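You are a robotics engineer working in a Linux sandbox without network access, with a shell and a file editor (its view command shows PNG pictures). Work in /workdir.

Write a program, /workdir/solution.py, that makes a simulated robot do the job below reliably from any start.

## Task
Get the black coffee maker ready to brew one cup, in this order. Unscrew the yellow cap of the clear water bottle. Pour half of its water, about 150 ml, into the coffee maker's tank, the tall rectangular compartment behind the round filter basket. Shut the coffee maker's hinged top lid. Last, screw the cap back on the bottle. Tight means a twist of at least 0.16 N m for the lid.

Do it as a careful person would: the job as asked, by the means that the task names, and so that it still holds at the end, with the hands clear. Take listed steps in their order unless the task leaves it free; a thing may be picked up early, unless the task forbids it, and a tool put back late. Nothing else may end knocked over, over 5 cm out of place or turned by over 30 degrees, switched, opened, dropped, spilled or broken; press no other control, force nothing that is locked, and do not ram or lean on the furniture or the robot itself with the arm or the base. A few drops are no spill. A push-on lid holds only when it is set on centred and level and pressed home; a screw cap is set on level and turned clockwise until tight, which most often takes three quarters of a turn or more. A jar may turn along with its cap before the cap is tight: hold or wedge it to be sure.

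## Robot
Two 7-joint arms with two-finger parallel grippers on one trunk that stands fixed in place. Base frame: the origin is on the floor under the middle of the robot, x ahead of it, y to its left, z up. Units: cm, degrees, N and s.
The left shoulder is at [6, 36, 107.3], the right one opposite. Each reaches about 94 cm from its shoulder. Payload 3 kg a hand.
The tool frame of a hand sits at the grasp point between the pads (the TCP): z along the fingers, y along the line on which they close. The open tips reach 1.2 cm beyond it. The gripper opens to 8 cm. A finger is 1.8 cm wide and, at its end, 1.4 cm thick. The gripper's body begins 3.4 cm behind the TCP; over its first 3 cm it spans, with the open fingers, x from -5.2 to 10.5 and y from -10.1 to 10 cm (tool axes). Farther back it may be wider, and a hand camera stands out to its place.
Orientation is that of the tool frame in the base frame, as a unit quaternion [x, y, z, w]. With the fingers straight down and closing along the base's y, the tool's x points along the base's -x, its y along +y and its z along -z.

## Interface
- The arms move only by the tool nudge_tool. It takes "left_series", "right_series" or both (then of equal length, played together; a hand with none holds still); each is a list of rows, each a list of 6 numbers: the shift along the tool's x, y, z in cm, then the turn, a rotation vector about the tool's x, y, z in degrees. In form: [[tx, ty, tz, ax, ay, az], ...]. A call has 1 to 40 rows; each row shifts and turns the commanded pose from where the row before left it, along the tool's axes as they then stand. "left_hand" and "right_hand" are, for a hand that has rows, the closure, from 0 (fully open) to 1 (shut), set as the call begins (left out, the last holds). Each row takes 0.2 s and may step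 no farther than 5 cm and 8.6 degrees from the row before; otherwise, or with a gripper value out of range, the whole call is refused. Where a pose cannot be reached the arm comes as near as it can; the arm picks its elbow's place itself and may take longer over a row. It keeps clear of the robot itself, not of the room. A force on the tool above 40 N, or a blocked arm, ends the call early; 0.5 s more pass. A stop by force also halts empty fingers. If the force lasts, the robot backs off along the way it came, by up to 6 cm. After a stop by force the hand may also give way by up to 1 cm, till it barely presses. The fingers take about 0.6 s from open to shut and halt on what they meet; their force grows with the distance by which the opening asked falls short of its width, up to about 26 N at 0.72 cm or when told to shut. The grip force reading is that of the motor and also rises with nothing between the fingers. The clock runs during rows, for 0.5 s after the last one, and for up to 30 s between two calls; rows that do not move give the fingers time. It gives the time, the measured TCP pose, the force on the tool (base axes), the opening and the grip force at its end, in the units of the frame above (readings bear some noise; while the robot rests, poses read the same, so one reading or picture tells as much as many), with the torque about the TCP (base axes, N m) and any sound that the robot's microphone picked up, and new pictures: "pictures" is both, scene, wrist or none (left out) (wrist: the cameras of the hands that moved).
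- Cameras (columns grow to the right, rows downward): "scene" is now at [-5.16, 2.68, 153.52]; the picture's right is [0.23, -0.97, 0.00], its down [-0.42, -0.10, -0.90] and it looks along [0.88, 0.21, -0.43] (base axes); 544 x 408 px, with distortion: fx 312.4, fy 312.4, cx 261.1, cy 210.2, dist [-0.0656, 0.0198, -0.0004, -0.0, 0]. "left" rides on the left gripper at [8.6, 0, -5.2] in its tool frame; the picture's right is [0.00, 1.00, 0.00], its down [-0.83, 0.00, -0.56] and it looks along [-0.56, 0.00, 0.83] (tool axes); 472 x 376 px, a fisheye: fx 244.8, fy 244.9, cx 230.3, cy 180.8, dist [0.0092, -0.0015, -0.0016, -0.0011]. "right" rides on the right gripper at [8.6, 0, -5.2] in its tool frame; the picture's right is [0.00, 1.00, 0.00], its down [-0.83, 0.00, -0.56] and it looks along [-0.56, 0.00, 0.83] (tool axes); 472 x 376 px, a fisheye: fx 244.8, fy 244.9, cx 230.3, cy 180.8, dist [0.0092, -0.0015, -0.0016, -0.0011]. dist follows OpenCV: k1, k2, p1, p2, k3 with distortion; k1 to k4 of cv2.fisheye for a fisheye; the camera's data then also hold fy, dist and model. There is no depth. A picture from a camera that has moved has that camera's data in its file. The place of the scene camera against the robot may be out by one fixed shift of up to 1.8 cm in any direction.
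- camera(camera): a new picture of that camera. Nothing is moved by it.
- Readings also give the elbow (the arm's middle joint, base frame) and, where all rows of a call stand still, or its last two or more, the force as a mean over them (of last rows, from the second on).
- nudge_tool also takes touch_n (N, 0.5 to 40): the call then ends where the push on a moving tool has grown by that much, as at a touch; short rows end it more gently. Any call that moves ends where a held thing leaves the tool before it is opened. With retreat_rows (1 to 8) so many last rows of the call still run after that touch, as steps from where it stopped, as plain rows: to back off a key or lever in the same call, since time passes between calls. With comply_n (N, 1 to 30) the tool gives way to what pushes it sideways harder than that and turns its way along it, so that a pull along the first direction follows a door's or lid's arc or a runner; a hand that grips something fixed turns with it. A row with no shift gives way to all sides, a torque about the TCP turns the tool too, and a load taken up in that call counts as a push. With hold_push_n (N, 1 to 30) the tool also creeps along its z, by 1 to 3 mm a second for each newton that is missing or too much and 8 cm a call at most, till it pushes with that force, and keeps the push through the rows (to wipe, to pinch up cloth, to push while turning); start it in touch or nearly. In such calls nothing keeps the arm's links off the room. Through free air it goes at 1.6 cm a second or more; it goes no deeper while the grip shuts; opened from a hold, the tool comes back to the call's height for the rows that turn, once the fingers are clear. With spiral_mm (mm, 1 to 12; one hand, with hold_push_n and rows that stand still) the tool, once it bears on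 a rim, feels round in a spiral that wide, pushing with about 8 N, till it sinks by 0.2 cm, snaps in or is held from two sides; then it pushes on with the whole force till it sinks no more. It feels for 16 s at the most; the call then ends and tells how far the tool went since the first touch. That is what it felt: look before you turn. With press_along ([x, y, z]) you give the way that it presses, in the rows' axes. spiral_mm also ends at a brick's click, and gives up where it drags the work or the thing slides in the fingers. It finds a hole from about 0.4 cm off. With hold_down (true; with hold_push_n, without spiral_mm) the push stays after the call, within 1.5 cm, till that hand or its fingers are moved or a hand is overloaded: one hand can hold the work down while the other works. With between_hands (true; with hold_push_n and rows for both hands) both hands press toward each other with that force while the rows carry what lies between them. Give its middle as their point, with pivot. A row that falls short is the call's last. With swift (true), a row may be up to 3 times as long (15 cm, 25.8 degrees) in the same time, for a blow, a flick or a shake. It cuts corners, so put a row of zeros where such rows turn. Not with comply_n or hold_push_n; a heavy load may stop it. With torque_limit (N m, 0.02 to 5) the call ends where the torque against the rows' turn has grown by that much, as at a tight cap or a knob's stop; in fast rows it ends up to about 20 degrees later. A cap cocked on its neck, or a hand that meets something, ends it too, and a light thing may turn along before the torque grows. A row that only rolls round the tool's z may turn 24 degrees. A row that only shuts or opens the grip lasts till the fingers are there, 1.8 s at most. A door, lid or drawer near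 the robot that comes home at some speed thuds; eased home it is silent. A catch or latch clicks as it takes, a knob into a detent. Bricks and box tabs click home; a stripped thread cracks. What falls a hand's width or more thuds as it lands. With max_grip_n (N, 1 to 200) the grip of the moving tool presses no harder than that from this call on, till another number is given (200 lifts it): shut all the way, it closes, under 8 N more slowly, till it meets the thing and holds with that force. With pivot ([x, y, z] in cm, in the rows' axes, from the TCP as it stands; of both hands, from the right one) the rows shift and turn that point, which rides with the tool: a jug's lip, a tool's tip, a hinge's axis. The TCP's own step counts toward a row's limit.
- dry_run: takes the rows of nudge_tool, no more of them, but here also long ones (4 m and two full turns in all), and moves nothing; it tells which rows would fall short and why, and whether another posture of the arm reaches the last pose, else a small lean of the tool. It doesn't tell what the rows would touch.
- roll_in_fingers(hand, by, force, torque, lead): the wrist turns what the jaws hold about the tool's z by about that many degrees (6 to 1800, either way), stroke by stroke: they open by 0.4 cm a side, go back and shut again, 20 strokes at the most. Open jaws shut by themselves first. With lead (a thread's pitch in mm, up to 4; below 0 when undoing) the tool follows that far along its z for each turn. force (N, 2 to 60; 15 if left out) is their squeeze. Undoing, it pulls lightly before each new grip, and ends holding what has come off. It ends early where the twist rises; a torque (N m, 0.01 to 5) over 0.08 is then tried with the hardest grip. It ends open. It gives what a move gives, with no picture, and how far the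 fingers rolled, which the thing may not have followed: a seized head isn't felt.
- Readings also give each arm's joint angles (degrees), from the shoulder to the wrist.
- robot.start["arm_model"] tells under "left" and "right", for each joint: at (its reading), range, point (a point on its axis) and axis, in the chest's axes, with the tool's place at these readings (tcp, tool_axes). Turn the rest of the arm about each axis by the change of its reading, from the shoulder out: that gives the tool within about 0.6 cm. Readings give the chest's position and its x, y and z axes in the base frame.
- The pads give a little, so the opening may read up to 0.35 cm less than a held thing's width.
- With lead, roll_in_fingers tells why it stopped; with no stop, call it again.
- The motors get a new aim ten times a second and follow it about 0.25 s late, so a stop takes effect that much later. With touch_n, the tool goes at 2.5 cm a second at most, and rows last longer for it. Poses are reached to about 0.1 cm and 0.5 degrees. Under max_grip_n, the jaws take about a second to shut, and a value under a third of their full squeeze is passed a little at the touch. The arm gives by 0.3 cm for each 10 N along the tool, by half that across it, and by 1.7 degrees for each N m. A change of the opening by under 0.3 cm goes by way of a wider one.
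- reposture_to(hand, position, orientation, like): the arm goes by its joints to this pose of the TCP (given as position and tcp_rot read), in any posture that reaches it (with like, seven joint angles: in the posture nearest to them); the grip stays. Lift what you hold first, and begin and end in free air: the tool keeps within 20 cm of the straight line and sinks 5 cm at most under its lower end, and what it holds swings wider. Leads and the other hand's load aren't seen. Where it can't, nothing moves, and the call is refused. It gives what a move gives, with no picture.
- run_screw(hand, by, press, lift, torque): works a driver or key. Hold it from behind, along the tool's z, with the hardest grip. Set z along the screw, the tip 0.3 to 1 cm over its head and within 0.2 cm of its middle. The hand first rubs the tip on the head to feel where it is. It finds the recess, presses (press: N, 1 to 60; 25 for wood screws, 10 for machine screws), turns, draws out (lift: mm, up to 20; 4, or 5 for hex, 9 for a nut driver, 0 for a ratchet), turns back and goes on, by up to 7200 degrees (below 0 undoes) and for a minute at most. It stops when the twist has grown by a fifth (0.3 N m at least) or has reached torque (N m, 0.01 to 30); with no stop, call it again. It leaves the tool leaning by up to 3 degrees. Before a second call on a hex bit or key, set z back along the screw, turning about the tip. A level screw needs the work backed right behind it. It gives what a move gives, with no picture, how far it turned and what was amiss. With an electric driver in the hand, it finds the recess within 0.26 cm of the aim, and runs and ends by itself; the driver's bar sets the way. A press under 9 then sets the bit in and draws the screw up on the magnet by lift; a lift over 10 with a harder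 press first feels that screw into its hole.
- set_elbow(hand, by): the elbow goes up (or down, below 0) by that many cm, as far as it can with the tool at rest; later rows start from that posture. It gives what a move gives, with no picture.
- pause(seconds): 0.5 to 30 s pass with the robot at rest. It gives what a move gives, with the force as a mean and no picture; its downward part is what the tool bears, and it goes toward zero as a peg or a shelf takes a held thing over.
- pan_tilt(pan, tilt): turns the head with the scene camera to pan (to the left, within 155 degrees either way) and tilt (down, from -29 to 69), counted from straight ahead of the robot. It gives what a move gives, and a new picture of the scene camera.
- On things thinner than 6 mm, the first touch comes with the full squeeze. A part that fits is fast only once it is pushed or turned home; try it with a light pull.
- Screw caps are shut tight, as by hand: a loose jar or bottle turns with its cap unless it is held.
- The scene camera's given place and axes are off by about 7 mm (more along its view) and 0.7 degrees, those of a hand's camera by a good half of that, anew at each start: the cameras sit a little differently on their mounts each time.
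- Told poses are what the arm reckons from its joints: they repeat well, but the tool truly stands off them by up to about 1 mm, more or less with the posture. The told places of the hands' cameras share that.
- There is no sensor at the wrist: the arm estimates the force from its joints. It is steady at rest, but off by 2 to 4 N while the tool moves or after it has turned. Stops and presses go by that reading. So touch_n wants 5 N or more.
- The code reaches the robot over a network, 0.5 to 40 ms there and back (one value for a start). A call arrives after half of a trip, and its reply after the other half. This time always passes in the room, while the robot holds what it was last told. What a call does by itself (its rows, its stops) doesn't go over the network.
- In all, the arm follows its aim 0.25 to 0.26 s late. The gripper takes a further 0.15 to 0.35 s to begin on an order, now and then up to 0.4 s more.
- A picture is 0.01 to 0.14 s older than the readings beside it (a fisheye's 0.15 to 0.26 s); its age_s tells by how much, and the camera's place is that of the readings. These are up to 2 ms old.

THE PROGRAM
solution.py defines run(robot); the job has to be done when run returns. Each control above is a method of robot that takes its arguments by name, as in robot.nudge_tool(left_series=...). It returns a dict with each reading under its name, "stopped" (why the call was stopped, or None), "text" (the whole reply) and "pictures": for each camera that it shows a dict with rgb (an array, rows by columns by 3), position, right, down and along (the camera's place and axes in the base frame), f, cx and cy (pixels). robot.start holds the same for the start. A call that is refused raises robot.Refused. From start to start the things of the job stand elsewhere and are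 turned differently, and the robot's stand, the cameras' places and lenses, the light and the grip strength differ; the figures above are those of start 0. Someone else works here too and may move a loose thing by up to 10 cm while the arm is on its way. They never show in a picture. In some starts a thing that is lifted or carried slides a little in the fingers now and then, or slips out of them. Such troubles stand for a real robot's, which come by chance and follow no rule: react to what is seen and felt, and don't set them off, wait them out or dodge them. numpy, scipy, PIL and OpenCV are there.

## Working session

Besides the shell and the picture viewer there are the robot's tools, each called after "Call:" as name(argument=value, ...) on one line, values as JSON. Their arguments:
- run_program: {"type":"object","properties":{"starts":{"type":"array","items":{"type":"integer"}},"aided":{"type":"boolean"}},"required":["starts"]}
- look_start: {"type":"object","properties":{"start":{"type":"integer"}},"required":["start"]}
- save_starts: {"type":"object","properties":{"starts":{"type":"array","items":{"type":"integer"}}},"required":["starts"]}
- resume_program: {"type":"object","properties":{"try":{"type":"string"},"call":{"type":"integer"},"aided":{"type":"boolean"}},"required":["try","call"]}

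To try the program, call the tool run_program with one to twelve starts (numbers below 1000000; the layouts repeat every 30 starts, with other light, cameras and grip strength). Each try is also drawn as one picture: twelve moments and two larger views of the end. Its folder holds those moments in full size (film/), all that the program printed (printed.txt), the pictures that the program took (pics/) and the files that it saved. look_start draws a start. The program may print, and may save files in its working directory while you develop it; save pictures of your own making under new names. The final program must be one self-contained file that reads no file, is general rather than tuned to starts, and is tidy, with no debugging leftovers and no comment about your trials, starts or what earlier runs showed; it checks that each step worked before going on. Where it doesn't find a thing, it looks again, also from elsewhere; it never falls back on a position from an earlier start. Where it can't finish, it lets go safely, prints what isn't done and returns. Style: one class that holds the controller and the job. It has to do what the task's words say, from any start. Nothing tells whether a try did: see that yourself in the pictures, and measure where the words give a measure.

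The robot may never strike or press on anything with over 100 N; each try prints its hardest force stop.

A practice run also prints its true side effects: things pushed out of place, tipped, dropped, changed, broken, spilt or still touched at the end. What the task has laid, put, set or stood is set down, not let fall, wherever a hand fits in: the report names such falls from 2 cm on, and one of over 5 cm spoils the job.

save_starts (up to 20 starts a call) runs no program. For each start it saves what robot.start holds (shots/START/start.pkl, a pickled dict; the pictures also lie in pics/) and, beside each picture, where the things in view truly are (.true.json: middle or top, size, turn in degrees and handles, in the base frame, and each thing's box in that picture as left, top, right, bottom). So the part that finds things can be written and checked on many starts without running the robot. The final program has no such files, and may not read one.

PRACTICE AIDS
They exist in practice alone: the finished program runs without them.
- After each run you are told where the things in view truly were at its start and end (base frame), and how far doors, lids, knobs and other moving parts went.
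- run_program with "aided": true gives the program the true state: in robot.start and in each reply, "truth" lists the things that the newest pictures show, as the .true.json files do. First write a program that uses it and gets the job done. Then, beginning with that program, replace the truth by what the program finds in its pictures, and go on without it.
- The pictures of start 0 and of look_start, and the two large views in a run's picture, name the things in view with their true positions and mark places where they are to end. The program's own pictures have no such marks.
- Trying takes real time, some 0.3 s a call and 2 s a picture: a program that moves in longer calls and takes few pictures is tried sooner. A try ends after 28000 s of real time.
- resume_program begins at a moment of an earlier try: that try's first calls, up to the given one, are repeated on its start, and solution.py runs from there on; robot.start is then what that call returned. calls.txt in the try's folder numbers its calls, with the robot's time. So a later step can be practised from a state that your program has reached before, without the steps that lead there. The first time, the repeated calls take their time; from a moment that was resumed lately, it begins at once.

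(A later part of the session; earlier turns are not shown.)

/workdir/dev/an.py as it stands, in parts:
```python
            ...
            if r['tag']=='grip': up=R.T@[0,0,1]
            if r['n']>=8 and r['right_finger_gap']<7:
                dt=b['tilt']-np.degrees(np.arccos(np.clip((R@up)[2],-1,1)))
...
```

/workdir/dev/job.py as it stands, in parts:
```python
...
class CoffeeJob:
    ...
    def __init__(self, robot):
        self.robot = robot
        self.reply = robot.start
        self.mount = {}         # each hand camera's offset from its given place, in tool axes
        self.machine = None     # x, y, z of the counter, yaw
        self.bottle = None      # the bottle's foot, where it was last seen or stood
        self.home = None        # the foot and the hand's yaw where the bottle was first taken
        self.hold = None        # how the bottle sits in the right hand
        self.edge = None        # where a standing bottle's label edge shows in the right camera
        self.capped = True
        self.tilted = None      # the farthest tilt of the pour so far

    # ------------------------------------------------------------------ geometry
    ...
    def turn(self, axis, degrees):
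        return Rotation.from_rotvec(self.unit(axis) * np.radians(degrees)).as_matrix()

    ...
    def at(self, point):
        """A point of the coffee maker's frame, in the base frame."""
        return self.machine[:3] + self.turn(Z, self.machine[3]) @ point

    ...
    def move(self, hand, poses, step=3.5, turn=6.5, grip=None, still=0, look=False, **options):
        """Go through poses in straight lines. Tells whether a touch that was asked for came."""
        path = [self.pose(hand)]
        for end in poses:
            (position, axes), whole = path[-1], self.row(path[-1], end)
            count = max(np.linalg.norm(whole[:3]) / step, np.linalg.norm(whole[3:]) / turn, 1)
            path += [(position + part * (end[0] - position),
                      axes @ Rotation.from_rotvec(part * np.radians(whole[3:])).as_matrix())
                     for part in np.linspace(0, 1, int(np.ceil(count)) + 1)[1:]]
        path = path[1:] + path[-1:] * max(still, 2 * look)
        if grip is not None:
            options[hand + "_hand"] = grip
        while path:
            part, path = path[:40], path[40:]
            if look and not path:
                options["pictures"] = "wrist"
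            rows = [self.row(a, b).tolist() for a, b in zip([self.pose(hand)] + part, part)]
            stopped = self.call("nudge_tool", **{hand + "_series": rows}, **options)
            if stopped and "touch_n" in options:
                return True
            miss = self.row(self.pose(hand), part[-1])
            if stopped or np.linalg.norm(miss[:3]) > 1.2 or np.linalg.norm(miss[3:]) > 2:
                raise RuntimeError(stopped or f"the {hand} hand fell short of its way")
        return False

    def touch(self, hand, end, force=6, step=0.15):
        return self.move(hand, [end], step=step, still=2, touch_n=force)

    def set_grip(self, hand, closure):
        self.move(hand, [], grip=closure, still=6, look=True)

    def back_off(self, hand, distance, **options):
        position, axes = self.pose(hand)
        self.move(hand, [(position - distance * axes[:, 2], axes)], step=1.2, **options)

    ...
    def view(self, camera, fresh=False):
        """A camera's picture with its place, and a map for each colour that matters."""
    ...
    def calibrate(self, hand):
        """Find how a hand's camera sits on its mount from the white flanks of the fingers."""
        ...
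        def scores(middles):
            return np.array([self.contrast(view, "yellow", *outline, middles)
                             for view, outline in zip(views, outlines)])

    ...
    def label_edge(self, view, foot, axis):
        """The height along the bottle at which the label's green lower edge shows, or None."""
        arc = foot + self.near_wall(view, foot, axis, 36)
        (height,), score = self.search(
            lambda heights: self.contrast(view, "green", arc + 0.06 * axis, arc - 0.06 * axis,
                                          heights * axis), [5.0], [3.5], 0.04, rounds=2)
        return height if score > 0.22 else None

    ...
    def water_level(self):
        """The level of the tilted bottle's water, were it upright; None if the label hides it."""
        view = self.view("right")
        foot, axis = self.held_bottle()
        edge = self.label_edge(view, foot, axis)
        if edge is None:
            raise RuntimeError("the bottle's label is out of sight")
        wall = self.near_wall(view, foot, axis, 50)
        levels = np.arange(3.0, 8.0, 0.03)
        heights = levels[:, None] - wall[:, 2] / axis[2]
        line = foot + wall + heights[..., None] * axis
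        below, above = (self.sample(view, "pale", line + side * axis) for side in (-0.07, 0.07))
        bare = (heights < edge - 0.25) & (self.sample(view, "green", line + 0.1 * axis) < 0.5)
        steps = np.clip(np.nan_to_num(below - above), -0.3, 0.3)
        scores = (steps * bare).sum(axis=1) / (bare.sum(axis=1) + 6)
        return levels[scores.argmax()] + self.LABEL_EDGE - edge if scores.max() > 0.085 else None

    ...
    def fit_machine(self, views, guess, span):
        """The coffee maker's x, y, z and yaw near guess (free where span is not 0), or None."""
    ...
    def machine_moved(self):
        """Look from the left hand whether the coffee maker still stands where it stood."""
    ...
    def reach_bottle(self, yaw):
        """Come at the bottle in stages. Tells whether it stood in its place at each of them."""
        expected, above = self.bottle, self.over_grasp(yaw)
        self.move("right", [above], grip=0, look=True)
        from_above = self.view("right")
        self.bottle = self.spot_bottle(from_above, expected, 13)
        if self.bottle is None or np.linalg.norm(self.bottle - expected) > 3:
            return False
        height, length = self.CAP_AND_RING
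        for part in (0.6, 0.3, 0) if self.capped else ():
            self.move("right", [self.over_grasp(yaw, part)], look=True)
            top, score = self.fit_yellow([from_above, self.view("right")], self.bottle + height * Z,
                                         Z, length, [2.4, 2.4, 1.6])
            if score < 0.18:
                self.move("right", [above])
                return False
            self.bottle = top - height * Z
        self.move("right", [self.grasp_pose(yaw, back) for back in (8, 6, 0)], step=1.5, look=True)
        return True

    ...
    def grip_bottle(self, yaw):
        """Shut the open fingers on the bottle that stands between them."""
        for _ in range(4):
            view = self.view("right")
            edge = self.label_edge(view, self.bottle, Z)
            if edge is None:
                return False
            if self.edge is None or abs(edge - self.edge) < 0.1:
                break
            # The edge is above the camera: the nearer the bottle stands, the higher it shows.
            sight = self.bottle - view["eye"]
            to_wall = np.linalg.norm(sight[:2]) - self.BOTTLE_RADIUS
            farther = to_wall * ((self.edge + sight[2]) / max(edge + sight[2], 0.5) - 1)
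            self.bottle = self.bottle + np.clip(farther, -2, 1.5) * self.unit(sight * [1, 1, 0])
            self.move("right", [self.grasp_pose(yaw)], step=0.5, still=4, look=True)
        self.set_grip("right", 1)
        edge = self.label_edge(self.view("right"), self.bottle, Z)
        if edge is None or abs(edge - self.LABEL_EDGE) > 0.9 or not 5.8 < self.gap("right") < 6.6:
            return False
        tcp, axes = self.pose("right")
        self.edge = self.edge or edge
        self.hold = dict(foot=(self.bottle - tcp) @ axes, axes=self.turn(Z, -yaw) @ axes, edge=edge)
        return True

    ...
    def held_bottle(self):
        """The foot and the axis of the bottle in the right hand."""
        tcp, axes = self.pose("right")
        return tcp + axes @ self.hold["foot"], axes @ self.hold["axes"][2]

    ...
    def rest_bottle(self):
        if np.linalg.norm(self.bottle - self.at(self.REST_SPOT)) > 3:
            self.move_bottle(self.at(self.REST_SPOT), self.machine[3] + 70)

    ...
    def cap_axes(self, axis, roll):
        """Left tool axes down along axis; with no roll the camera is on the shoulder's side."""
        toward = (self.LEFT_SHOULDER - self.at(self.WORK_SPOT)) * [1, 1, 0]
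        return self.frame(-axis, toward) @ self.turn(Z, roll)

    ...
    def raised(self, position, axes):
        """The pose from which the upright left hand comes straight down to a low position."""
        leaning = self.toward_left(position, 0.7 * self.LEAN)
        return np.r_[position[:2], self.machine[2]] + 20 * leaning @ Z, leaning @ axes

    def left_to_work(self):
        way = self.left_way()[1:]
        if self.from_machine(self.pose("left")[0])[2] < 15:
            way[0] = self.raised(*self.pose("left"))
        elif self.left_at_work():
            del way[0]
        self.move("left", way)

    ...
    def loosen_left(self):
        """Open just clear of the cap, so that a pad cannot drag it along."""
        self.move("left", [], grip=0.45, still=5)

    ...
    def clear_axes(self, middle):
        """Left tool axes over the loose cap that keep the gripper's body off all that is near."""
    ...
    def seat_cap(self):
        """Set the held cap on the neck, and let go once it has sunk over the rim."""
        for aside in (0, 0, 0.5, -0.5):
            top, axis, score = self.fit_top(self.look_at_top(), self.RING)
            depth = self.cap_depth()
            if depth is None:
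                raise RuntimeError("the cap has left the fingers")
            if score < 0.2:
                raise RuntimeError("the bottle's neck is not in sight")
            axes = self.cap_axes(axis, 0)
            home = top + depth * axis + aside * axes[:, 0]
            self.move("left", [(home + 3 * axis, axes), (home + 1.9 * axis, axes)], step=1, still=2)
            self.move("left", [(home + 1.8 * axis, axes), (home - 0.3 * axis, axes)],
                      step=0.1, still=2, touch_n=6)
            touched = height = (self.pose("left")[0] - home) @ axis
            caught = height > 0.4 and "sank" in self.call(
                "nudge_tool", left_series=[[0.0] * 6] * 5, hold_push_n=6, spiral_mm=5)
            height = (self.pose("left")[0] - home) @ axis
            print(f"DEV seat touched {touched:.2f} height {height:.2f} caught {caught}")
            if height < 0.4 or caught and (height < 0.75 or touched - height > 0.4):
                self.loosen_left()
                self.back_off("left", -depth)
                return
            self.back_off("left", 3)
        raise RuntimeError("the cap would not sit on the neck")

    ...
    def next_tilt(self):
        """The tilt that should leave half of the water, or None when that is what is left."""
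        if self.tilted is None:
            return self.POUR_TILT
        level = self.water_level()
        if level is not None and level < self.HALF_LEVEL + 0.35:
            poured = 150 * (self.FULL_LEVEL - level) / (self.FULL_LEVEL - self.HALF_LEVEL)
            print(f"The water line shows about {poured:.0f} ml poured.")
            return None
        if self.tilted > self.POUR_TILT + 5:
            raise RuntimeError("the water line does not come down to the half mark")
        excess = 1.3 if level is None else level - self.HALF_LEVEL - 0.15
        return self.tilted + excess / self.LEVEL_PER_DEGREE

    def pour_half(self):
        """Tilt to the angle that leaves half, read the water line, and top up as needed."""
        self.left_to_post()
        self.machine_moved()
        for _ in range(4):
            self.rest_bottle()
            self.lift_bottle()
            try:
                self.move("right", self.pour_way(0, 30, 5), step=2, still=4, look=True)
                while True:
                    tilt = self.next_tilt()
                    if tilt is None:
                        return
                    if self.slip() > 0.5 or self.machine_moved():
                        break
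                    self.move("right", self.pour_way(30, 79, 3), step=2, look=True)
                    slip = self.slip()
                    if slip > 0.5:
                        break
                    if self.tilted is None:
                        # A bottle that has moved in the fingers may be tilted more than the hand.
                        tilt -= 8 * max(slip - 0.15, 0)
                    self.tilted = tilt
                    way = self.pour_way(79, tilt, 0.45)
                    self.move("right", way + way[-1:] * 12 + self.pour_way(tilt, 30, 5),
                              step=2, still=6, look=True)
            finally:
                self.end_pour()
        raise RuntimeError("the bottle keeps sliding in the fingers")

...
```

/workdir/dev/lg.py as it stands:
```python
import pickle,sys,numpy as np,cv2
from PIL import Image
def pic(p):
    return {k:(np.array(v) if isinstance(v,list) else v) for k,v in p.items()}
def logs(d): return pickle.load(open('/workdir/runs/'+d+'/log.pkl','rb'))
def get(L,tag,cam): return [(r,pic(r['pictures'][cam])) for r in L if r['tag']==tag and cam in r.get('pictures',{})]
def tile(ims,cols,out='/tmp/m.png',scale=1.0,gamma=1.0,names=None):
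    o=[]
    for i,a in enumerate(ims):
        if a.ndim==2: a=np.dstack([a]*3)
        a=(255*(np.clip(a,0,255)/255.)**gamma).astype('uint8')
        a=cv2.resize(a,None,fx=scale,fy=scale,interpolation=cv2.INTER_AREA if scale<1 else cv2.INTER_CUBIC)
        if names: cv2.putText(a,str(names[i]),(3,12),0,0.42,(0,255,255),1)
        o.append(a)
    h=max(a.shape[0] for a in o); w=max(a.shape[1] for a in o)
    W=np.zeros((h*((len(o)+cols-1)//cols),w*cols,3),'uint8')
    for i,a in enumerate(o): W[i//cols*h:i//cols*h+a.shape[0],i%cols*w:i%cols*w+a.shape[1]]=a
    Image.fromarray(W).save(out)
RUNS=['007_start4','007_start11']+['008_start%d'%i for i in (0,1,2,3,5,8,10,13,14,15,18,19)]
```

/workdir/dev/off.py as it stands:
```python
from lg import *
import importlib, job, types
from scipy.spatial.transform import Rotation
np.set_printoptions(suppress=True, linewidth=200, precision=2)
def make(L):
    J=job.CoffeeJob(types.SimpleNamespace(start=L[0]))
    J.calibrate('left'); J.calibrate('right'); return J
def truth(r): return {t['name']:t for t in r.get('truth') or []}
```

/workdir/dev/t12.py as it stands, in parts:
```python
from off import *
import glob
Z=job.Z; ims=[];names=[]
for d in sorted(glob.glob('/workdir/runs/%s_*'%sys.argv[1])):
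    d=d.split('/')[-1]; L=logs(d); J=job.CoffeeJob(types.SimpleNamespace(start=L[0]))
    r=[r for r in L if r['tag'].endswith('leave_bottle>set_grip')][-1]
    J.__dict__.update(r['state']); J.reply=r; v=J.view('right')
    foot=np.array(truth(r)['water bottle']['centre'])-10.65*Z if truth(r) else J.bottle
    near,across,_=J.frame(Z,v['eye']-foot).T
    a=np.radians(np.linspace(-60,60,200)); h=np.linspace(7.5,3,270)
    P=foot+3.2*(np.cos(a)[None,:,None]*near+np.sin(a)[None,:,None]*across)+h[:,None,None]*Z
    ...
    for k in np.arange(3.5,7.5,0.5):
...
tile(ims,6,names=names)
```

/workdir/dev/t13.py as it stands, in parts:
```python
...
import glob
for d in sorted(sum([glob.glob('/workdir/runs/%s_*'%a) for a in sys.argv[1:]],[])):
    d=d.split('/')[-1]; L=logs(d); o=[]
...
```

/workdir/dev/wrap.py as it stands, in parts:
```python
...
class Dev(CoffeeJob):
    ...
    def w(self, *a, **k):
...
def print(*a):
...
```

Call:
run_program(starts=[232320,298441,101703,709264,389648,471040,152651,88873,65685,19788,395072,540365], aided=false)

```text
start 232320: the program ran to its end; ended at 278 s after 102 calls; force stops 0; side effects: none; picture: runs/011_start232320/film.png
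truly, at the start (base frame, cm): water bottle middle [82.0, -9.4, 102.0], turned -166.0 degrees; coffee maker middle [70.9, 7.0, 106.6], turned -90.0 degrees; coffee maker lid middle [71.1, 16.7, 130.0], turned to 100.0 degrees (shut 0.0, open 100.0)
truly, at the end (base frame, cm): water bottle middle [82.1, -9.4, 102.0], turned -169.0 degrees; coffee maker middle [70.8, 7.0, 106.6], turned -90.0 degrees; coffee maker lid middle [71.1, 7.0, 122.7], turned to -0.0 degrees (shut 0.0, open 100.0); lid middle [82.1, -9.4, 112.4], turned 97.0 degrees; coffee maker plug middle [91.0, -7.0, 93.5], turned -89.0 degrees; coffee pot middle [65.3, 5.0, 102.7], turned -126.0 degrees; coffee maker cord middle [87.9, -2.6, 92.5]
truly, parts that move: coffee maker lid turns from 0 (shut) to 100 (open) degrees: 100 at the start, -0 to 100 on the way, -0 at the end; coffee maker switch turns from 0 (shut) to 16 (open) degrees: 0 at the start, 0 to 0 on the way, 0 at the end
The water line shows about 158 ml poured.
DEV seat touched 1.16 height 0.46 caught True

start 298441: the program ran to its end; ended at 277 s after 94 calls; force stops 0; side effects: none; picture: runs/011_start298441/film.png
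truly, at the start (base frame, cm): water bottle middle [78.8, -22.0, 102.0], turned 112.0 degrees; coffee maker middle [70.9, 12.0, 106.6], turned -90.0 degrees; coffee maker lid middle [71.1, 21.7, 130.0], turned to 100.0 degrees (shut 0.0, open 100.0)
truly, at the end (base frame, cm): water bottle middle [78.8, -22.3, 102.0], turned 110.0 degrees; coffee maker middle [70.9, 12.0, 106.6], turned -90.0 degrees; coffee maker lid middle [71.1, 12.0, 122.7], turned to -0.0 degrees (shut 0.0, open 100.0); lid middle [78.8, -22.3, 112.4], turned 20.0 degrees; coffee pot middle [65.4, 9.9, 102.7], turned -125.0 degrees
truly, parts that move: coffee maker lid turns from 0 (shut) to 100 (open) degrees: 100 at the start, -0 to 100 on the way, -0 at the end; coffee maker switch turns from 0 (shut) to 16 (open) degrees: 0 at the start, 0 to 0 on the way, 0 at the end
The water line shows about 148 ml poured.
DEV seat touched 1.23 height 0.55 caught True

start 101703: the program ran to its end; ended at 247 s after 81 calls; force stops 0; side effects: none; picture: runs/011_start101703/film.png
truly, at the start (base frame, cm): water bottle middle [83.7, -26.8, 102.0], turned 71.0 degrees; coffee maker middle [70.9, 7.0, 106.6], turned -90.0 degrees; coffee maker lid middle [71.1, 16.7, 130.0], turned to 100.0 degrees (shut 0.0, open 100.0)
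truly, at the end (base frame, cm): water bottle middle [83.7, -26.8, 102.0], turned 72.0 degrees; coffee maker middle [70.9, 7.0, 106.6], turned -90.0 degrees; coffee maker lid middle [71.1, 7.0, 122.7], turned to -0.0 degrees (shut 0.0, open 100.0); lid middle [83.7, -26.8, 112.4], turned -17.0 degrees; coffee pot middle [65.4, 4.9, 102.7], turned -125.0 degrees
truly, parts that move: coffee maker lid turns from 0 (shut) to 100 (open) degrees: 100 at the start, -0 to 100 on the way, -0 at the end; coffee maker switch turns from 0 (shut) to 16 (open) degrees: 0 at the start, 0 to 0 on the way, 0 at the end
The water line shows about 151 ml poured.
DEV seat touched 1.27 height 0.60 caught True

start 709264: the program ran to its end; ended at 259 s after 88 calls; force stops 0; side effects: none; picture: runs/011_start709264/film.png
truly, at the start (base frame, cm): water bottle middle [55.1, -9.0, 102.0], turned -13.0 degrees; coffee maker middle [65.9, 12.0, 106.6], turned -90.0 degrees; coffee maker lid middle [66.1, 21.7, 130.0], turned to 100.0 degrees (shut 0.0, open 100.0); lid middle [55.1, -9.0, 112.4], turned -13.0 degrees
truly, at the end (base frame, cm): water bottle middle [55.1, -9.1, 102.0], turned -14.0 degrees; coffee maker middle [65.9, 12.0, 106.6], turned -90.0 degrees; coffee maker lid middle [66.1, 12.0, 122.7], turned to -0.0 degrees (shut 0.0, open 100.0); lid middle [55.1, -9.1, 112.4], turned -100.0 degrees; coffee pot middle [60.4, 10.0, 102.7], turned -125.0 degrees
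truly, parts that move: coffee maker lid turns from 0 (shut) to 100 (open) degrees: 100 at the start, -0 to 100 on the way, -0 at the end; coffee maker switch turns from 0 (shut) to 16 (open) degrees: 0 at the start, 0 to 0 on the way, 0 at the end
The water line shows about 150 ml poured.
DEV seat touched 1.32 height 0.62 caught True

start 389648: the program ran to its end; ended at 245 s after 81 calls; force stops 0; side effects: none; picture: runs/011_start389648/film.png
truly, at the start (base frame, cm): water bottle middle [60.8, -21.9, 102.0], turned 44.0 degrees; coffee maker middle [70.9, 7.0, 106.6], turned -90.0 degrees; coffee maker lid middle [71.1, 16.7, 130.0], turned to 100.0 degrees (shut 0.0, open 100.0)
truly, at the end (base frame, cm): water bottle middle [60.7, -21.8, 102.0], turned 53.0 degrees; coffee maker middle [70.9, 7.0, 106.6], turned -90.0 degrees; coffee maker lid middle [71.1, 7.0, 122.7], turned to -0.0 degrees (shut 0.0, open 100.0); lid middle [60.7, -21.8, 112.4], turned -28.0 degrees; coffee pot middle [65.4, 4.9, 102.7], turned -125.0 degrees
truly, parts that move: coffee maker lid turns from 0 (shut) to 100 (open) degrees: 100 at the start, -0 to 100 on the way, -0 at the end; coffee maker switch turns from 0 (shut) to 16 (open) degrees: 0 at the start, 0 to 0 on the way, 0 at the end
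The water line shows about 153 ml poured.
DEV seat touched 1.23 height 0.52 caught True

start 471040: the program ran to its end; ended at 268 s after 95 calls; force stops 0; side effects: none; picture: runs/011_start471040/film.png
truly, at the start (base frame, cm): water bottle middle [86.3, -16.4, 102.0], turned -108.0 degrees; coffee maker middle [65.9, 7.0, 106.6], turned -90.0 degrees; coffee maker lid middle [66.1, 16.7, 130.0], turned to 100.0 degrees (shut 0.0, open 100.0)
truly, at the end (base frame, cm): water bottle middle [86.2, -16.6, 102.0], turned -96.0 degrees; coffee maker middle [65.8, 7.0, 106.6], turned -90.0 degrees; coffee maker lid middle [66.1, 6.9, 122.7], turned to -0.0 degrees (shut 0.0, open 100.0); lid middle [86.2, -16.6, 112.4], turned 166.0 degrees; coffee maker plug middle [86.0, -7.1, 93.5], turned -88.0 degrees; coffee maker cord middle [79.8, -3.9, 93.1]; coffee pot middle [60.4, 4.9, 102.7], turned -125.0 degrees
truly, parts that move: coffee maker lid turns from 0 (shut) to 100 (open) degrees: 100 at the start, -0 to 100 on the way, -0 at the end; coffee maker switch turns from 0 (shut) to 16 (open) degrees: 0 at the start, 0 to 0 on the way, 0 at the end
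The water line shows about 144 ml poured.
DEV seat touched 1.30 height 0.63 caught True

start 152651: the program ran to its end; ended at 266 s after 81 calls; force stops 0; side effects: none; picture: runs/011_start152651/film.png
truly, at the start (base frame, cm): water bottle middle [83.2, -6.6, 102.0], turned -76.0 degrees; coffee maker middle [70.9, 7.0, 106.6], turned -90.0 degrees; coffee maker lid middle [71.1, 16.7, 130.0], turned to 100.0 degrees (shut 0.0, open 100.0)
truly, at the end (base frame, cm): water bottle middle [83.0, -6.6, 102.0], turned -76.0 degrees; coffee maker middle [70.9, 7.0, 106.6], turned -90.0 degrees; coffee maker lid middle [71.1, 7.0, 122.7], turned to -0.0 degrees (shut 0.0, open 100.0); lid middle [83.0, -6.6, 112.4], turned -167.0 degrees; coffee maker plug middle [91.1, -7.1, 93.5], turned -92.0 degrees; coffee maker cord middle [87.6, -1.8, 95.8]; coffee pot middle [65.4, 4.9, 102.7], turned -125.0 degrees
truly, parts that move: coffee maker lid turns from 0 (shut) to 100 (open) degrees: 100 at the start, -0 to 100 on the way, -0 at the end; coffee maker switch turns from 0 (shut) to 16 (open) degrees: 0 at the start, 0 to 0 on the way, -0 at the end
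The water line shows about 158 ml poured.
DEV seat touched 1.10 height 0.45 caught True

start 88873: the program ran to its end; ended at 262 s after 81 calls; force stops 0; side effects: none; picture: runs/011_start88873/film.png
truly, at the start (base frame, cm): water bottle middle [80.5, -13.7, 102.0], turned -68.0 degrees; coffee maker middle [70.9, 7.0, 106.6], turned -90.0 degrees; coffee maker lid middle [71.1, 16.7, 130.0], turned to 100.0 degrees (shut 0.0, open 100.0)
truly, at the end (base frame, cm): water bottle middle [80.4, -13.8, 102.0], turned -67.0 degrees; coffee maker middle [70.9, 7.0, 106.6], turned -90.0 degrees; coffee maker lid middle [71.1, 7.0, 122.7], turned to -0.0 degrees (shut 0.0, open 100.0); lid middle [80.4, -13.8, 112.4], turned 20.0 degrees; coffee maker plug middle [91.0, -7.1, 93.5], turned -89.0 degrees; coffee maker cord middle [84.8, -3.8, 93.1]; coffee pot middle [65.4, 4.9, 102.7], turned -125.0 degrees
truly, parts that move: coffee maker lid turns from 0 (shut) to 100 (open) degrees: 100 at the start, -0 to 100 on the way, -0 at the end; coffee maker switch turns from 0 (shut) to 16 (open) degrees: 0 at the start, 0 to 0 on the way, 0 at the end
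The water line shows about 149 ml poured.
DEV seat touched 1.11 height 0.46 caught True

start 65685: the program ran to its end; ended at 263 s after 88 calls; force stops 0; side effects: none; picture: runs/011_start65685/film.png
truly, at the start (base frame, cm): water bottle middle [84.0, -27.7, 102.0], turned 131.0 degrees; coffee maker middle [75.9, 7.0, 106.6], turned -90.0 degrees; coffee maker lid middle [76.1, 16.7, 130.0], turned to 100.0 degrees (shut 0.0, open 100.0)
truly, at the end (base frame, cm): water bottle middle [83.9, -27.7, 102.0], turned 135.0 degrees; coffee maker middle [75.9, 7.0, 106.6], turned -90.0 degrees; coffee maker lid middle [76.1, 7.0, 122.7], turned to -0.0 degrees (shut 0.0, open 100.0); lid middle [83.9, -27.7, 112.4], turned 43.0 degrees; coffee pot middle [70.4, 4.9, 102.7], turned -125.0 degrees
truly, parts that move: coffee maker lid turns from 0 (shut) to 100 (open) degrees: 100 at the start, -0 to 100 on the way, -0 at the end; coffee maker switch turns from 0 (shut) to 16 (open) degrees: 0 at the start, 0 to 0 on the way, 0 at the end
The water line shows about 155 ml poured.
DEV seat touched 1.43 height 0.79 caught True

start 19788: the program ran to its end; ended at 292 s after 99 calls; force stops 0; side effects: none; picture: runs/011_start19788/film.png
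truly, at the start (base frame, cm): water bottle middle [58.7, -8.0, 102.0], turned 163.0 degrees; coffee maker middle [70.9, 12.0, 106.6], turned -90.0 degrees; coffee maker lid middle [71.1, 21.7, 130.0], turned to 100.0 degrees (shut 0.0, open 100.0); lid middle [58.7, -8.0, 112.4], turned 163.0 degrees
truly, at the end (base frame, cm): water bottle middle [58.8, -8.1, 102.0], turned 158.0 degrees; coffee maker middle [70.9, 12.0, 106.6], turned -90.0 degrees; coffee maker lid middle [71.1, 12.0, 122.7], turned to -0.0 degrees (shut 0.0, open 100.0); lid middle [58.8, -8.1, 112.4], turned -109.0 degrees; coffee pot middle [65.4, 9.9, 102.7], turned -125.0 degrees
truly, parts that move: coffee maker lid turns from 0 (shut) to 100 (open) degrees: 100 at the start, -0 to 100 on the way, -0 at the end; coffee maker switch turns from 0 (shut) to 16 (open) degrees: 0 at the start, 0 to 0 on the way, 0 at the end
The water line shows about 143 ml poured.
DEV seat touched 0.99 height 0.29 caught True

start 395072: the program ran to its end; ended at 358 s after 125 calls; force stops 0; side effects: none; picture: runs/011_start395072/film.png
truly, at the start (base frame, cm): water bottle middle [85.2, -24.8, 102.0], turned 81.0 degrees; coffee maker middle [70.9, 2.0, 106.6], turned -90.0 degrees; coffee maker lid middle [71.1, 11.7, 130.0], turned to 100.0 degrees (shut 0.0, open 100.0)
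truly, at the end (base frame, cm): water bottle middle [85.3, -24.7, 102.0], turned 78.0 degrees; coffee maker middle [70.9, 2.0, 106.6], turned -90.0 degrees; coffee maker lid middle [71.1, 2.0, 122.7], turned to -0.0 degrees (shut 0.0, open 100.0); lid middle [85.3, -24.7, 112.4], turned 164.0 degrees; coffee maker plug middle [91.0, -12.0, 93.5], turned -89.0 degrees; coffee maker cord middle [84.8, -8.8, 93.1]; coffee pot middle [65.4, 0.0, 102.7], turned -125.0 degrees
truly, parts that move: coffee maker lid turns from 0 (shut) to 100 (open) degrees: 100 at the start, -0 to 100 on the way, -0 at the end; coffee maker switch turns from 0 (shut) to 16 (open) degrees: 0 at the start, 0 to 0 on the way, 0 at the end
The water line shows about 176 ml poured.
DEV seat touched 1.16 height 0.45 caught True

start 540365: the program ran to its end; ended at 289 s after 100 calls; force stops 0; side effects: none; picture: runs/011_start540365/film.png
truly, at the start (base frame, cm): water bottle middle [58.1, -30.3, 102.0], turned 168.0 degrees; coffee maker middle [70.9, 2.0, 106.6], turned -90.0 degrees; coffee maker lid middle [71.1, 11.7, 130.0], turned to 100.0 degrees (shut 0.0, open 100.0); lid middle [58.1, -30.3, 112.4], turned 168.0 degrees
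truly, at the end (base frame, cm): water bottle middle [58.1, -30.4, 102.0], turned 167.0 degrees; coffee maker middle [70.8, 2.0, 106.6], turned -91.0 degrees; coffee maker lid middle [71.0, 2.0, 122.7], turned to -0.0 degrees (shut 0.0, open 100.0); lid middle [58.1, -30.4, 112.4], turned 81.0 degrees; coffee pot middle [65.3, 0.0, 102.7], turned -126.0 degrees
truly, parts that move: coffee maker lid turns from 0 (shut) to 100 (open) degrees: 100 at the start, -0 to 100 on the way, -0 at the end; coffee maker switch turns from 0 (shut) to 16 (open) degrees: 0 at the start, 0 to 0 on the way, 0 at the end
The water line shows about 144 ml poured.
DEV seat touched 1.18 height 0.49 caught True
```

```bash
cd /workdir/dev; python3 - <<'E'
from off import *
for d in ('009_start0','007_start11'):
    print(d,[(r['tag'][-12:],truth(r)['coffee maker cord']['centre']) for r in logs(d) if 'coffee maker cord' in truth(r)][:2])
E
cd ../runs; awk '/pour_half/{f=1} /shut_lid/{f=0} f' 011_start395072/trace.txt | cut -c1-110 | grep -v "stand_bottle\|fit_machine\|>view"
```

```text
009_start0 [('>take_bottle', [88.0, -2.5, 92.5]), ('>take_bottle', [88.0, -2.5, 92.5])]
007_start11 [('above', [87.6, -1.8, 95.8]), ('pre', [87.6, -1.8, 95.8])]
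53 t137 pour_half>left_to_post>left_to_work L [ 54.65 -14.98 120.99] g4.44 F3
54 t141 pour_half>left_to_post L [ 42.67  19.69 133.45] g8.01 F6
55 t142 pour_half>lift_bottle R [ 80.63 -31.69 105.44] g6.15 F6
      slip -> 0.02
56 t147 pour_half R [ 81.68 -17.24 117.5 ] g6.15 F5
      next_tilt -> 91.20
      slip -> 0.08
58 t151 pour_half R [ 80.63 -11.8  125.31] g6.15 F4
      slip -> 0.10
59 t160 pour_half R [ 80.7  -11.83 126.67] g6.15 F4
60 t164 pour_half R [ 81.68 -17.33 117.56] g6.15 F3
      water_level -> 7.01
      next_tilt -> 93.15
      slip -> 0.78
61 t169 pour_half>end_pour R [ 80.69 -31.64 108.91] g6.15 F4
      slip -> 1.00
64 t174 pour_half>lift_bottle R [ 80.63 -31.69 105.48] g6.15 F3
      slip -> 1.04
      slip -> 1.04
67 t181 pour_half>lift_bottle>regrip>set_grip R [ 80.6  -31.65 103.7 ] g8.01 F1
68 t182 pour_half>lift_bottle>regrip R [ 80.59 -31.67 103.02] g8.01 F1
69 t184 pour_half>lift_bottle>regrip>grip_bottle R [ 81.01 -30.74 102.96] g8.01 F2
70 t186 pour_half>lift_bottle>regrip>grip_bottle>set_grip R [ 80.99 -30.73 102.97] g6.15 F2
71 t188 pour_half>lift_bottle R [ 81.   -30.72 105.46] g6.15 F4
      slip -> 0.00
72 t192 pour_half R [ 81.72 -17.22 117.47] g6.15 F4
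      water_level -> 6.67
      next_tilt -> 92.69
      slip -> 0.06
74 t197 pour_half R [ 80.75 -11.78 125.19] g6.15 F3
      slip -> 0.08
75 t205 pour_half R [ 80.7  -11.81 126.89] g6.15 F2
76 t211 pour_half R [ 81.74 -17.21 117.47] g6.15 F1
      water_level -> 4.51
PRINT The water line shows about 176 ml poured.
      next_tilt -> None
77 t215 pour_half>end_pour R [ 80.65 -31.55 108.87] g6.15 F2
      slip -> 0.02
```

```bash
cd /workdir/dev; python3 - <<'E'
s=open('job.py').read()
def rep(a,b):
    global s
    assert s.count(a)==1,a
    s=s.replace(a,b)
rep("        self.tilted = None      # the farthest tilt of the pour so far\n","        self.poured = False\n")
rep('''        self.hold = dict(foot=(self.bottle - tcp) @ axes, axes=self.turn(Z, -yaw) @ axes, edge=edge)
''','''        self.hold = dict(foot=(self.bottle - tcp) @ axes, axes=self.turn(Z, -yaw) @ axes, edge=edge,
                         last_tilt=None, last_slip=0.0)
''')
rep('''        if self.tilted is None:
            return self.POUR_TILT
        level = self.water_level()
''','''        level = self.water_level() if self.poured else None
''')
rep('''        if self.tilted > self.POUR_TILT + 5:
''','''        last_tilt = self.hold["last_tilt"]
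        if last_tilt is None:
            return self.POUR_TILT
        if last_tilt > self.POUR_TILT + 5:
''')
rep("return self.tilted + excess","return last_tilt + excess")
rep('''                    if self.tilted is None:
                        # A bottle that has moved in the fingers may be tilted more than the hand.
                        tilt -= 8 * max(slip - 0.15, 0)
                    self.tilted = tilt
''','''                    # A bottle that has moved in the fingers may be tilted more than the hand.
                    tilt -= 8 * max(slip - self.hold["last_slip"] - 0.15, 0)
                    self.hold.update(last_tilt=tilt, last_slip=slip)
                    self.poured = True
''')
rep('''        self.machine_moved()
        for _ in range(4):
''','''        self.machine_moved()
        for _ in range(6):
''')
rep("caught = height > 0.4 and","caught = height > 0.6 and")
rep("if height < 0.4 or caught and (height < 0.75 or","if height < 0.6 or caught and (height < 0.85 or")
open('job.py','w').write(s)
E
cat > t16.py <<'E'
from off import *
import glob,inspect,re
src=open('job.py').read()
src=src.replace("        return levels[scores.argmax()] +","        self.ws=scores\n        return levels[scores.argmax()] +")
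m=types.ModuleType('m'); exec(src,m.__dict__)
class D(m.CoffeeJob):
    def search(self,*a,**k):
        r=m.CoffeeJob.search(*a,**k); self.sc=r[1]; return r
for d in sorted(sum([glob.glob('/workdir/runs/%s_*'%a) for a in sys.argv[1:]],[])):
    d=d.split('/')[-1]; L=logs(d); J=D(types.SimpleNamespace(start=L[0])); o=[]; le=[]; fm=[]
    J.calibrate('left'); a=J.sc; J.calibrate('right'); b=J.sc
    for r in L[1:]:
        J.__dict__.update(r['state']); J.reply=r
        if J.hold and 'right' in r['pictures'] and r['right_finger_gap']<7:
            J.label_edge(J.view('right'),*J.held_bottle()); le.append(J.sc)
            if r['tag']=='pour_half' and abs(J.held_bottle()[1][2]-0.866)<0.03:
                l=J.water_level(); w=J.ws.copy(); i=w.argmax(); w[max(i-12,0):i+12]=0
                o.append('%.1f:%.3f/%.3f'%(3+i*.03,J.ws.max(),w.max()))
        if 'left' in r['pictures'] and (r['tag'].endswith('machine_moved>view') or r['tag']=='pour_half>left_to_post') and len(fm)<2:
            J.fit_machine([J.view('left')],J.machine,[12,12,0,0]); fm.append(J.sc)
    print(d[9:],'cal %.2f %.2f label %.2f mach %.2f'%(a,b,min(le),min(fm)),*o)
E
python3 t16.py 010 011; for d in ../runs/011_*; do grep -m3 fit_yellow $d/trace.txt | awk '{printf "%s ", $NF}'; echo -n '| '; done; grep -c thud ../runs/011_*/trace.txt | cut -d: -f2 | tr '\n' ' '
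```

```text
15 cal 0.90 0.93 label 0.83 mach 0.64 7.4:0.039/0.025 5.6:0.178/0.063
32 cal 0.83 0.92 label 0.67 mach 0.72 6.4:0.039/0.037 5.4:0.263/0.047
33 cal 0.94 0.94 label 0.61 mach 0.63 6.7:0.048/0.047 7.5:0.069/0.059 5.0:0.203/0.062
35 cal 0.90 0.91 label 0.84 mach 0.65 7.5:0.054/0.043 5.8:0.201/0.045
36 cal 0.88 0.89 label 0.88 mach 0.67 7.6:0.048/0.039 5.8:0.169/0.057
37 cal 0.91 0.96 label 0.79 mach 0.72 7.6:0.064/0.040 6.1:0.238/0.059 5.9:0.215/0.060 5.4:0.187/0.101
39 cal 0.90 0.88 label 0.50 mach 0.78 7.4:0.067/0.041 5.8:0.155/0.053 5.1:0.217/0.060
42 cal 0.88 0.87 label 0.83 mach 0.66 7.6:0.065/0.039 5.7:0.191/0.093
44 cal 0.90 0.91 label 0.88 mach 0.68 7.7:0.056/0.039 5.4:0.244/0.045
46 cal 0.90 0.91 label 0.71 mach 0.65 4.0:0.060/0.058 5.8:0.215/0.054
47 cal 0.84 0.91 label 0.91 mach 0.60 7.4:0.065/0.040 5.3:0.212/0.066
49 cal 0.93 0.90 label 0.80 mach 0.69 7.9:0.048/0.027 6.0:0.175/0.067
101703 cal 0.88 0.88 label 0.85 mach 0.64 4.0:0.049/0.044 5.6:0.234/0.069
152651 cal 0.87 0.89 label 0.86 mach 0.65 7.7:0.060/0.033 5.5:0.234/0.049
19788 cal 0.84 0.90 label 0.86 mach 0.59 6.0:0.045/0.037 5.2:0.163/0.057 4.7:0.231/0.076
232320 cal 0.92 0.90 label 0.87 mach 0.68 5.2:0.053/0.035 5.3:0.161/0.064
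298441 cal 0.88 0.88 label 0.68 mach 0.58 7.1:0.056/0.041 5.4:0.215/0.072
389648 cal 0.84 0.87 label 0.45 mach 0.61 7.5:0.054/0.051 5.2:0.172/0.087
395072 cal 0.85 0.91 label 0.74 mach 0.63 3.8:0.038/0.033 6.2:0.172/0.039 6.7:0.141/0.044 4.5:0.207/0.055
471040 cal 0.85 0.84 label 0.88 mach 0.64 6.2:0.043/0.037 5.6:0.198/0.061
540365 cal 0.88 0.96 label 0.66 mach 0.65 6.4:0.053/0.049 7.1:0.047/0.042 5.5:0.185/0.072
65685 cal 0.88 0.94 label 0.83 mach 0.67 3.7:0.051/0.049 5.4:0.184/0.059
709264 cal 0.73 0.90 label 0.58 mach 0.58 4.0:0.070/0.069 5.5:0.207/0.062
88873 cal 0.88 0.89 label 0.78 mach 0.69 7.6:0.068/0.043 5.5:0.255/0.038
0.51) 0.41) 0.39) | 0.55) 0.39) 0.35) | 0.43) 0.39) 0.28) | 0.52) 0.42) 0.29) | 0.45) 0.46) 0.38) | 0.51) 0.41) 0.37) | 0.51) 0.45) 0.39) | 0.45) 0.37) 0.32) | 0.51) 0.48) 0.38) | 0.56) 0.43) 0.40) | 0.40) 0.32) 0.27) | 0.56) 0.49) 0.41) | 0 0 0 0 0 0 1 0 0 0 0 0 
```

```bash
cd /workdir/dev; sed -i 's/if score < 0.18:/if score < 0.13:/; s/scores.max() > 0.085/scores.max() > 0.09/' job.py; cat > inject.py <<'E'

# ---- practice fault injection only
_Dev = Dev
class Dev(_Dev):
    fired = False
    def __init__(self, robot):
        super().__init__(robot)
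        b = np.array([t for t in robot.start['truth'] if t['name'] == 'water bottle'][0]['centre'][:2])
        modes = {(84.0, -27.7): 'far', (85.2, -24.8): 'cap1', (83.7, -26.8): 'cap2', (78.8, -22.0): 'cap3', (60.8, -21.9): 'dropb', (80.5, -13.7): 'dropb_open',
                 (76.1, -22.2): 'redo', (64.2, -25.2): 'wrong', (69.7, -15.5): 'redo_loose', (76.8, -25.7): 'dropcap', (83.8, -21.3): 'dropcap_low', (75.9, -9.1): 'nudge'}
        self.mode = modes[min(modes, key=lambda k: np.linalg.norm(b - k))]
        print('MODE', self.mode)
        if self.mode == 'far': self.WORK_SPOT = self.WORK_SPOT + [0.8, -5, 0]
    def once(self, *modes):
        if self.mode in modes and not self.fired:
            self.fired = True; print('FAULT'); return True
    def lay_cap(self):
        if self.once('cap1', 'cap2', 'cap3'):
            self.left_to_work(); self.rest_bottle()
            spot = self.at(self.WORK_SPOT + dict(cap1=[6, -6, 0], cap2=[0, -9, 0], cap3=[8, 3, 0])[self.mode]); axes = self.clear_axes(spot)
            self.move("left", [self.raised(spot, axes), (spot + 2.8 * Z, axes)]); self.touch("left", (spot + 0.4 * Z, axes))
            self.loosen_left(); self.back_off("left", 5)
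        elif self.once('dropcap_low'):
            self.left_to_work(); self.rest_bottle()
            spot, axes = self.at(self.WORK_SPOT), self.cap_axes(Z, self.CAP_ROLL)
            self.move("left", [self.raised(spot, axes)]); self.loosen_left(); self.set_grip('left', 1); super().lay_cap()
        else: super().lay_cap()
    def lift_bottle(self):
        super().lift_bottle()
        if self.once('dropb') or (not self.capped and self.once('dropb_open')):
            self.move('right', [], grip=0.12, still=4); self.back_off('right', 6); self.set_grip('right', 1)
    def find_bottle(self):
        super().find_bottle()
        if self.once('wrong'): self.bottle = self.bottle + [8, -6, 0]
    def over_grasp(self, yaw, part=1.0):
        if part == 0.3 and self.once('nudge'): self.bottle = self.bottle + [-7, -4, 0]
        return super().over_grasp(yaw, part)
    def seat_cap(self):
        if self.once('dropcap'): self.loosen_left(); self.set_grip('left', 1)
        super().seat_cap()
    def call(self, control, **a):
        if control == 'roll_in_fingers' and a['by'] > 0:
            if self.once('redo'): super().call(control, **a); return ''
            if self.once('redo_loose'): a['by'] = 20
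        return super().call(control, **a)
E
cd ..; cat dev/job.py dev/wrap.py dev/inject.py > solution.py; python3 -c "import solution"; cd dev; python3 t12.py 011
```

```text
(no output)
```

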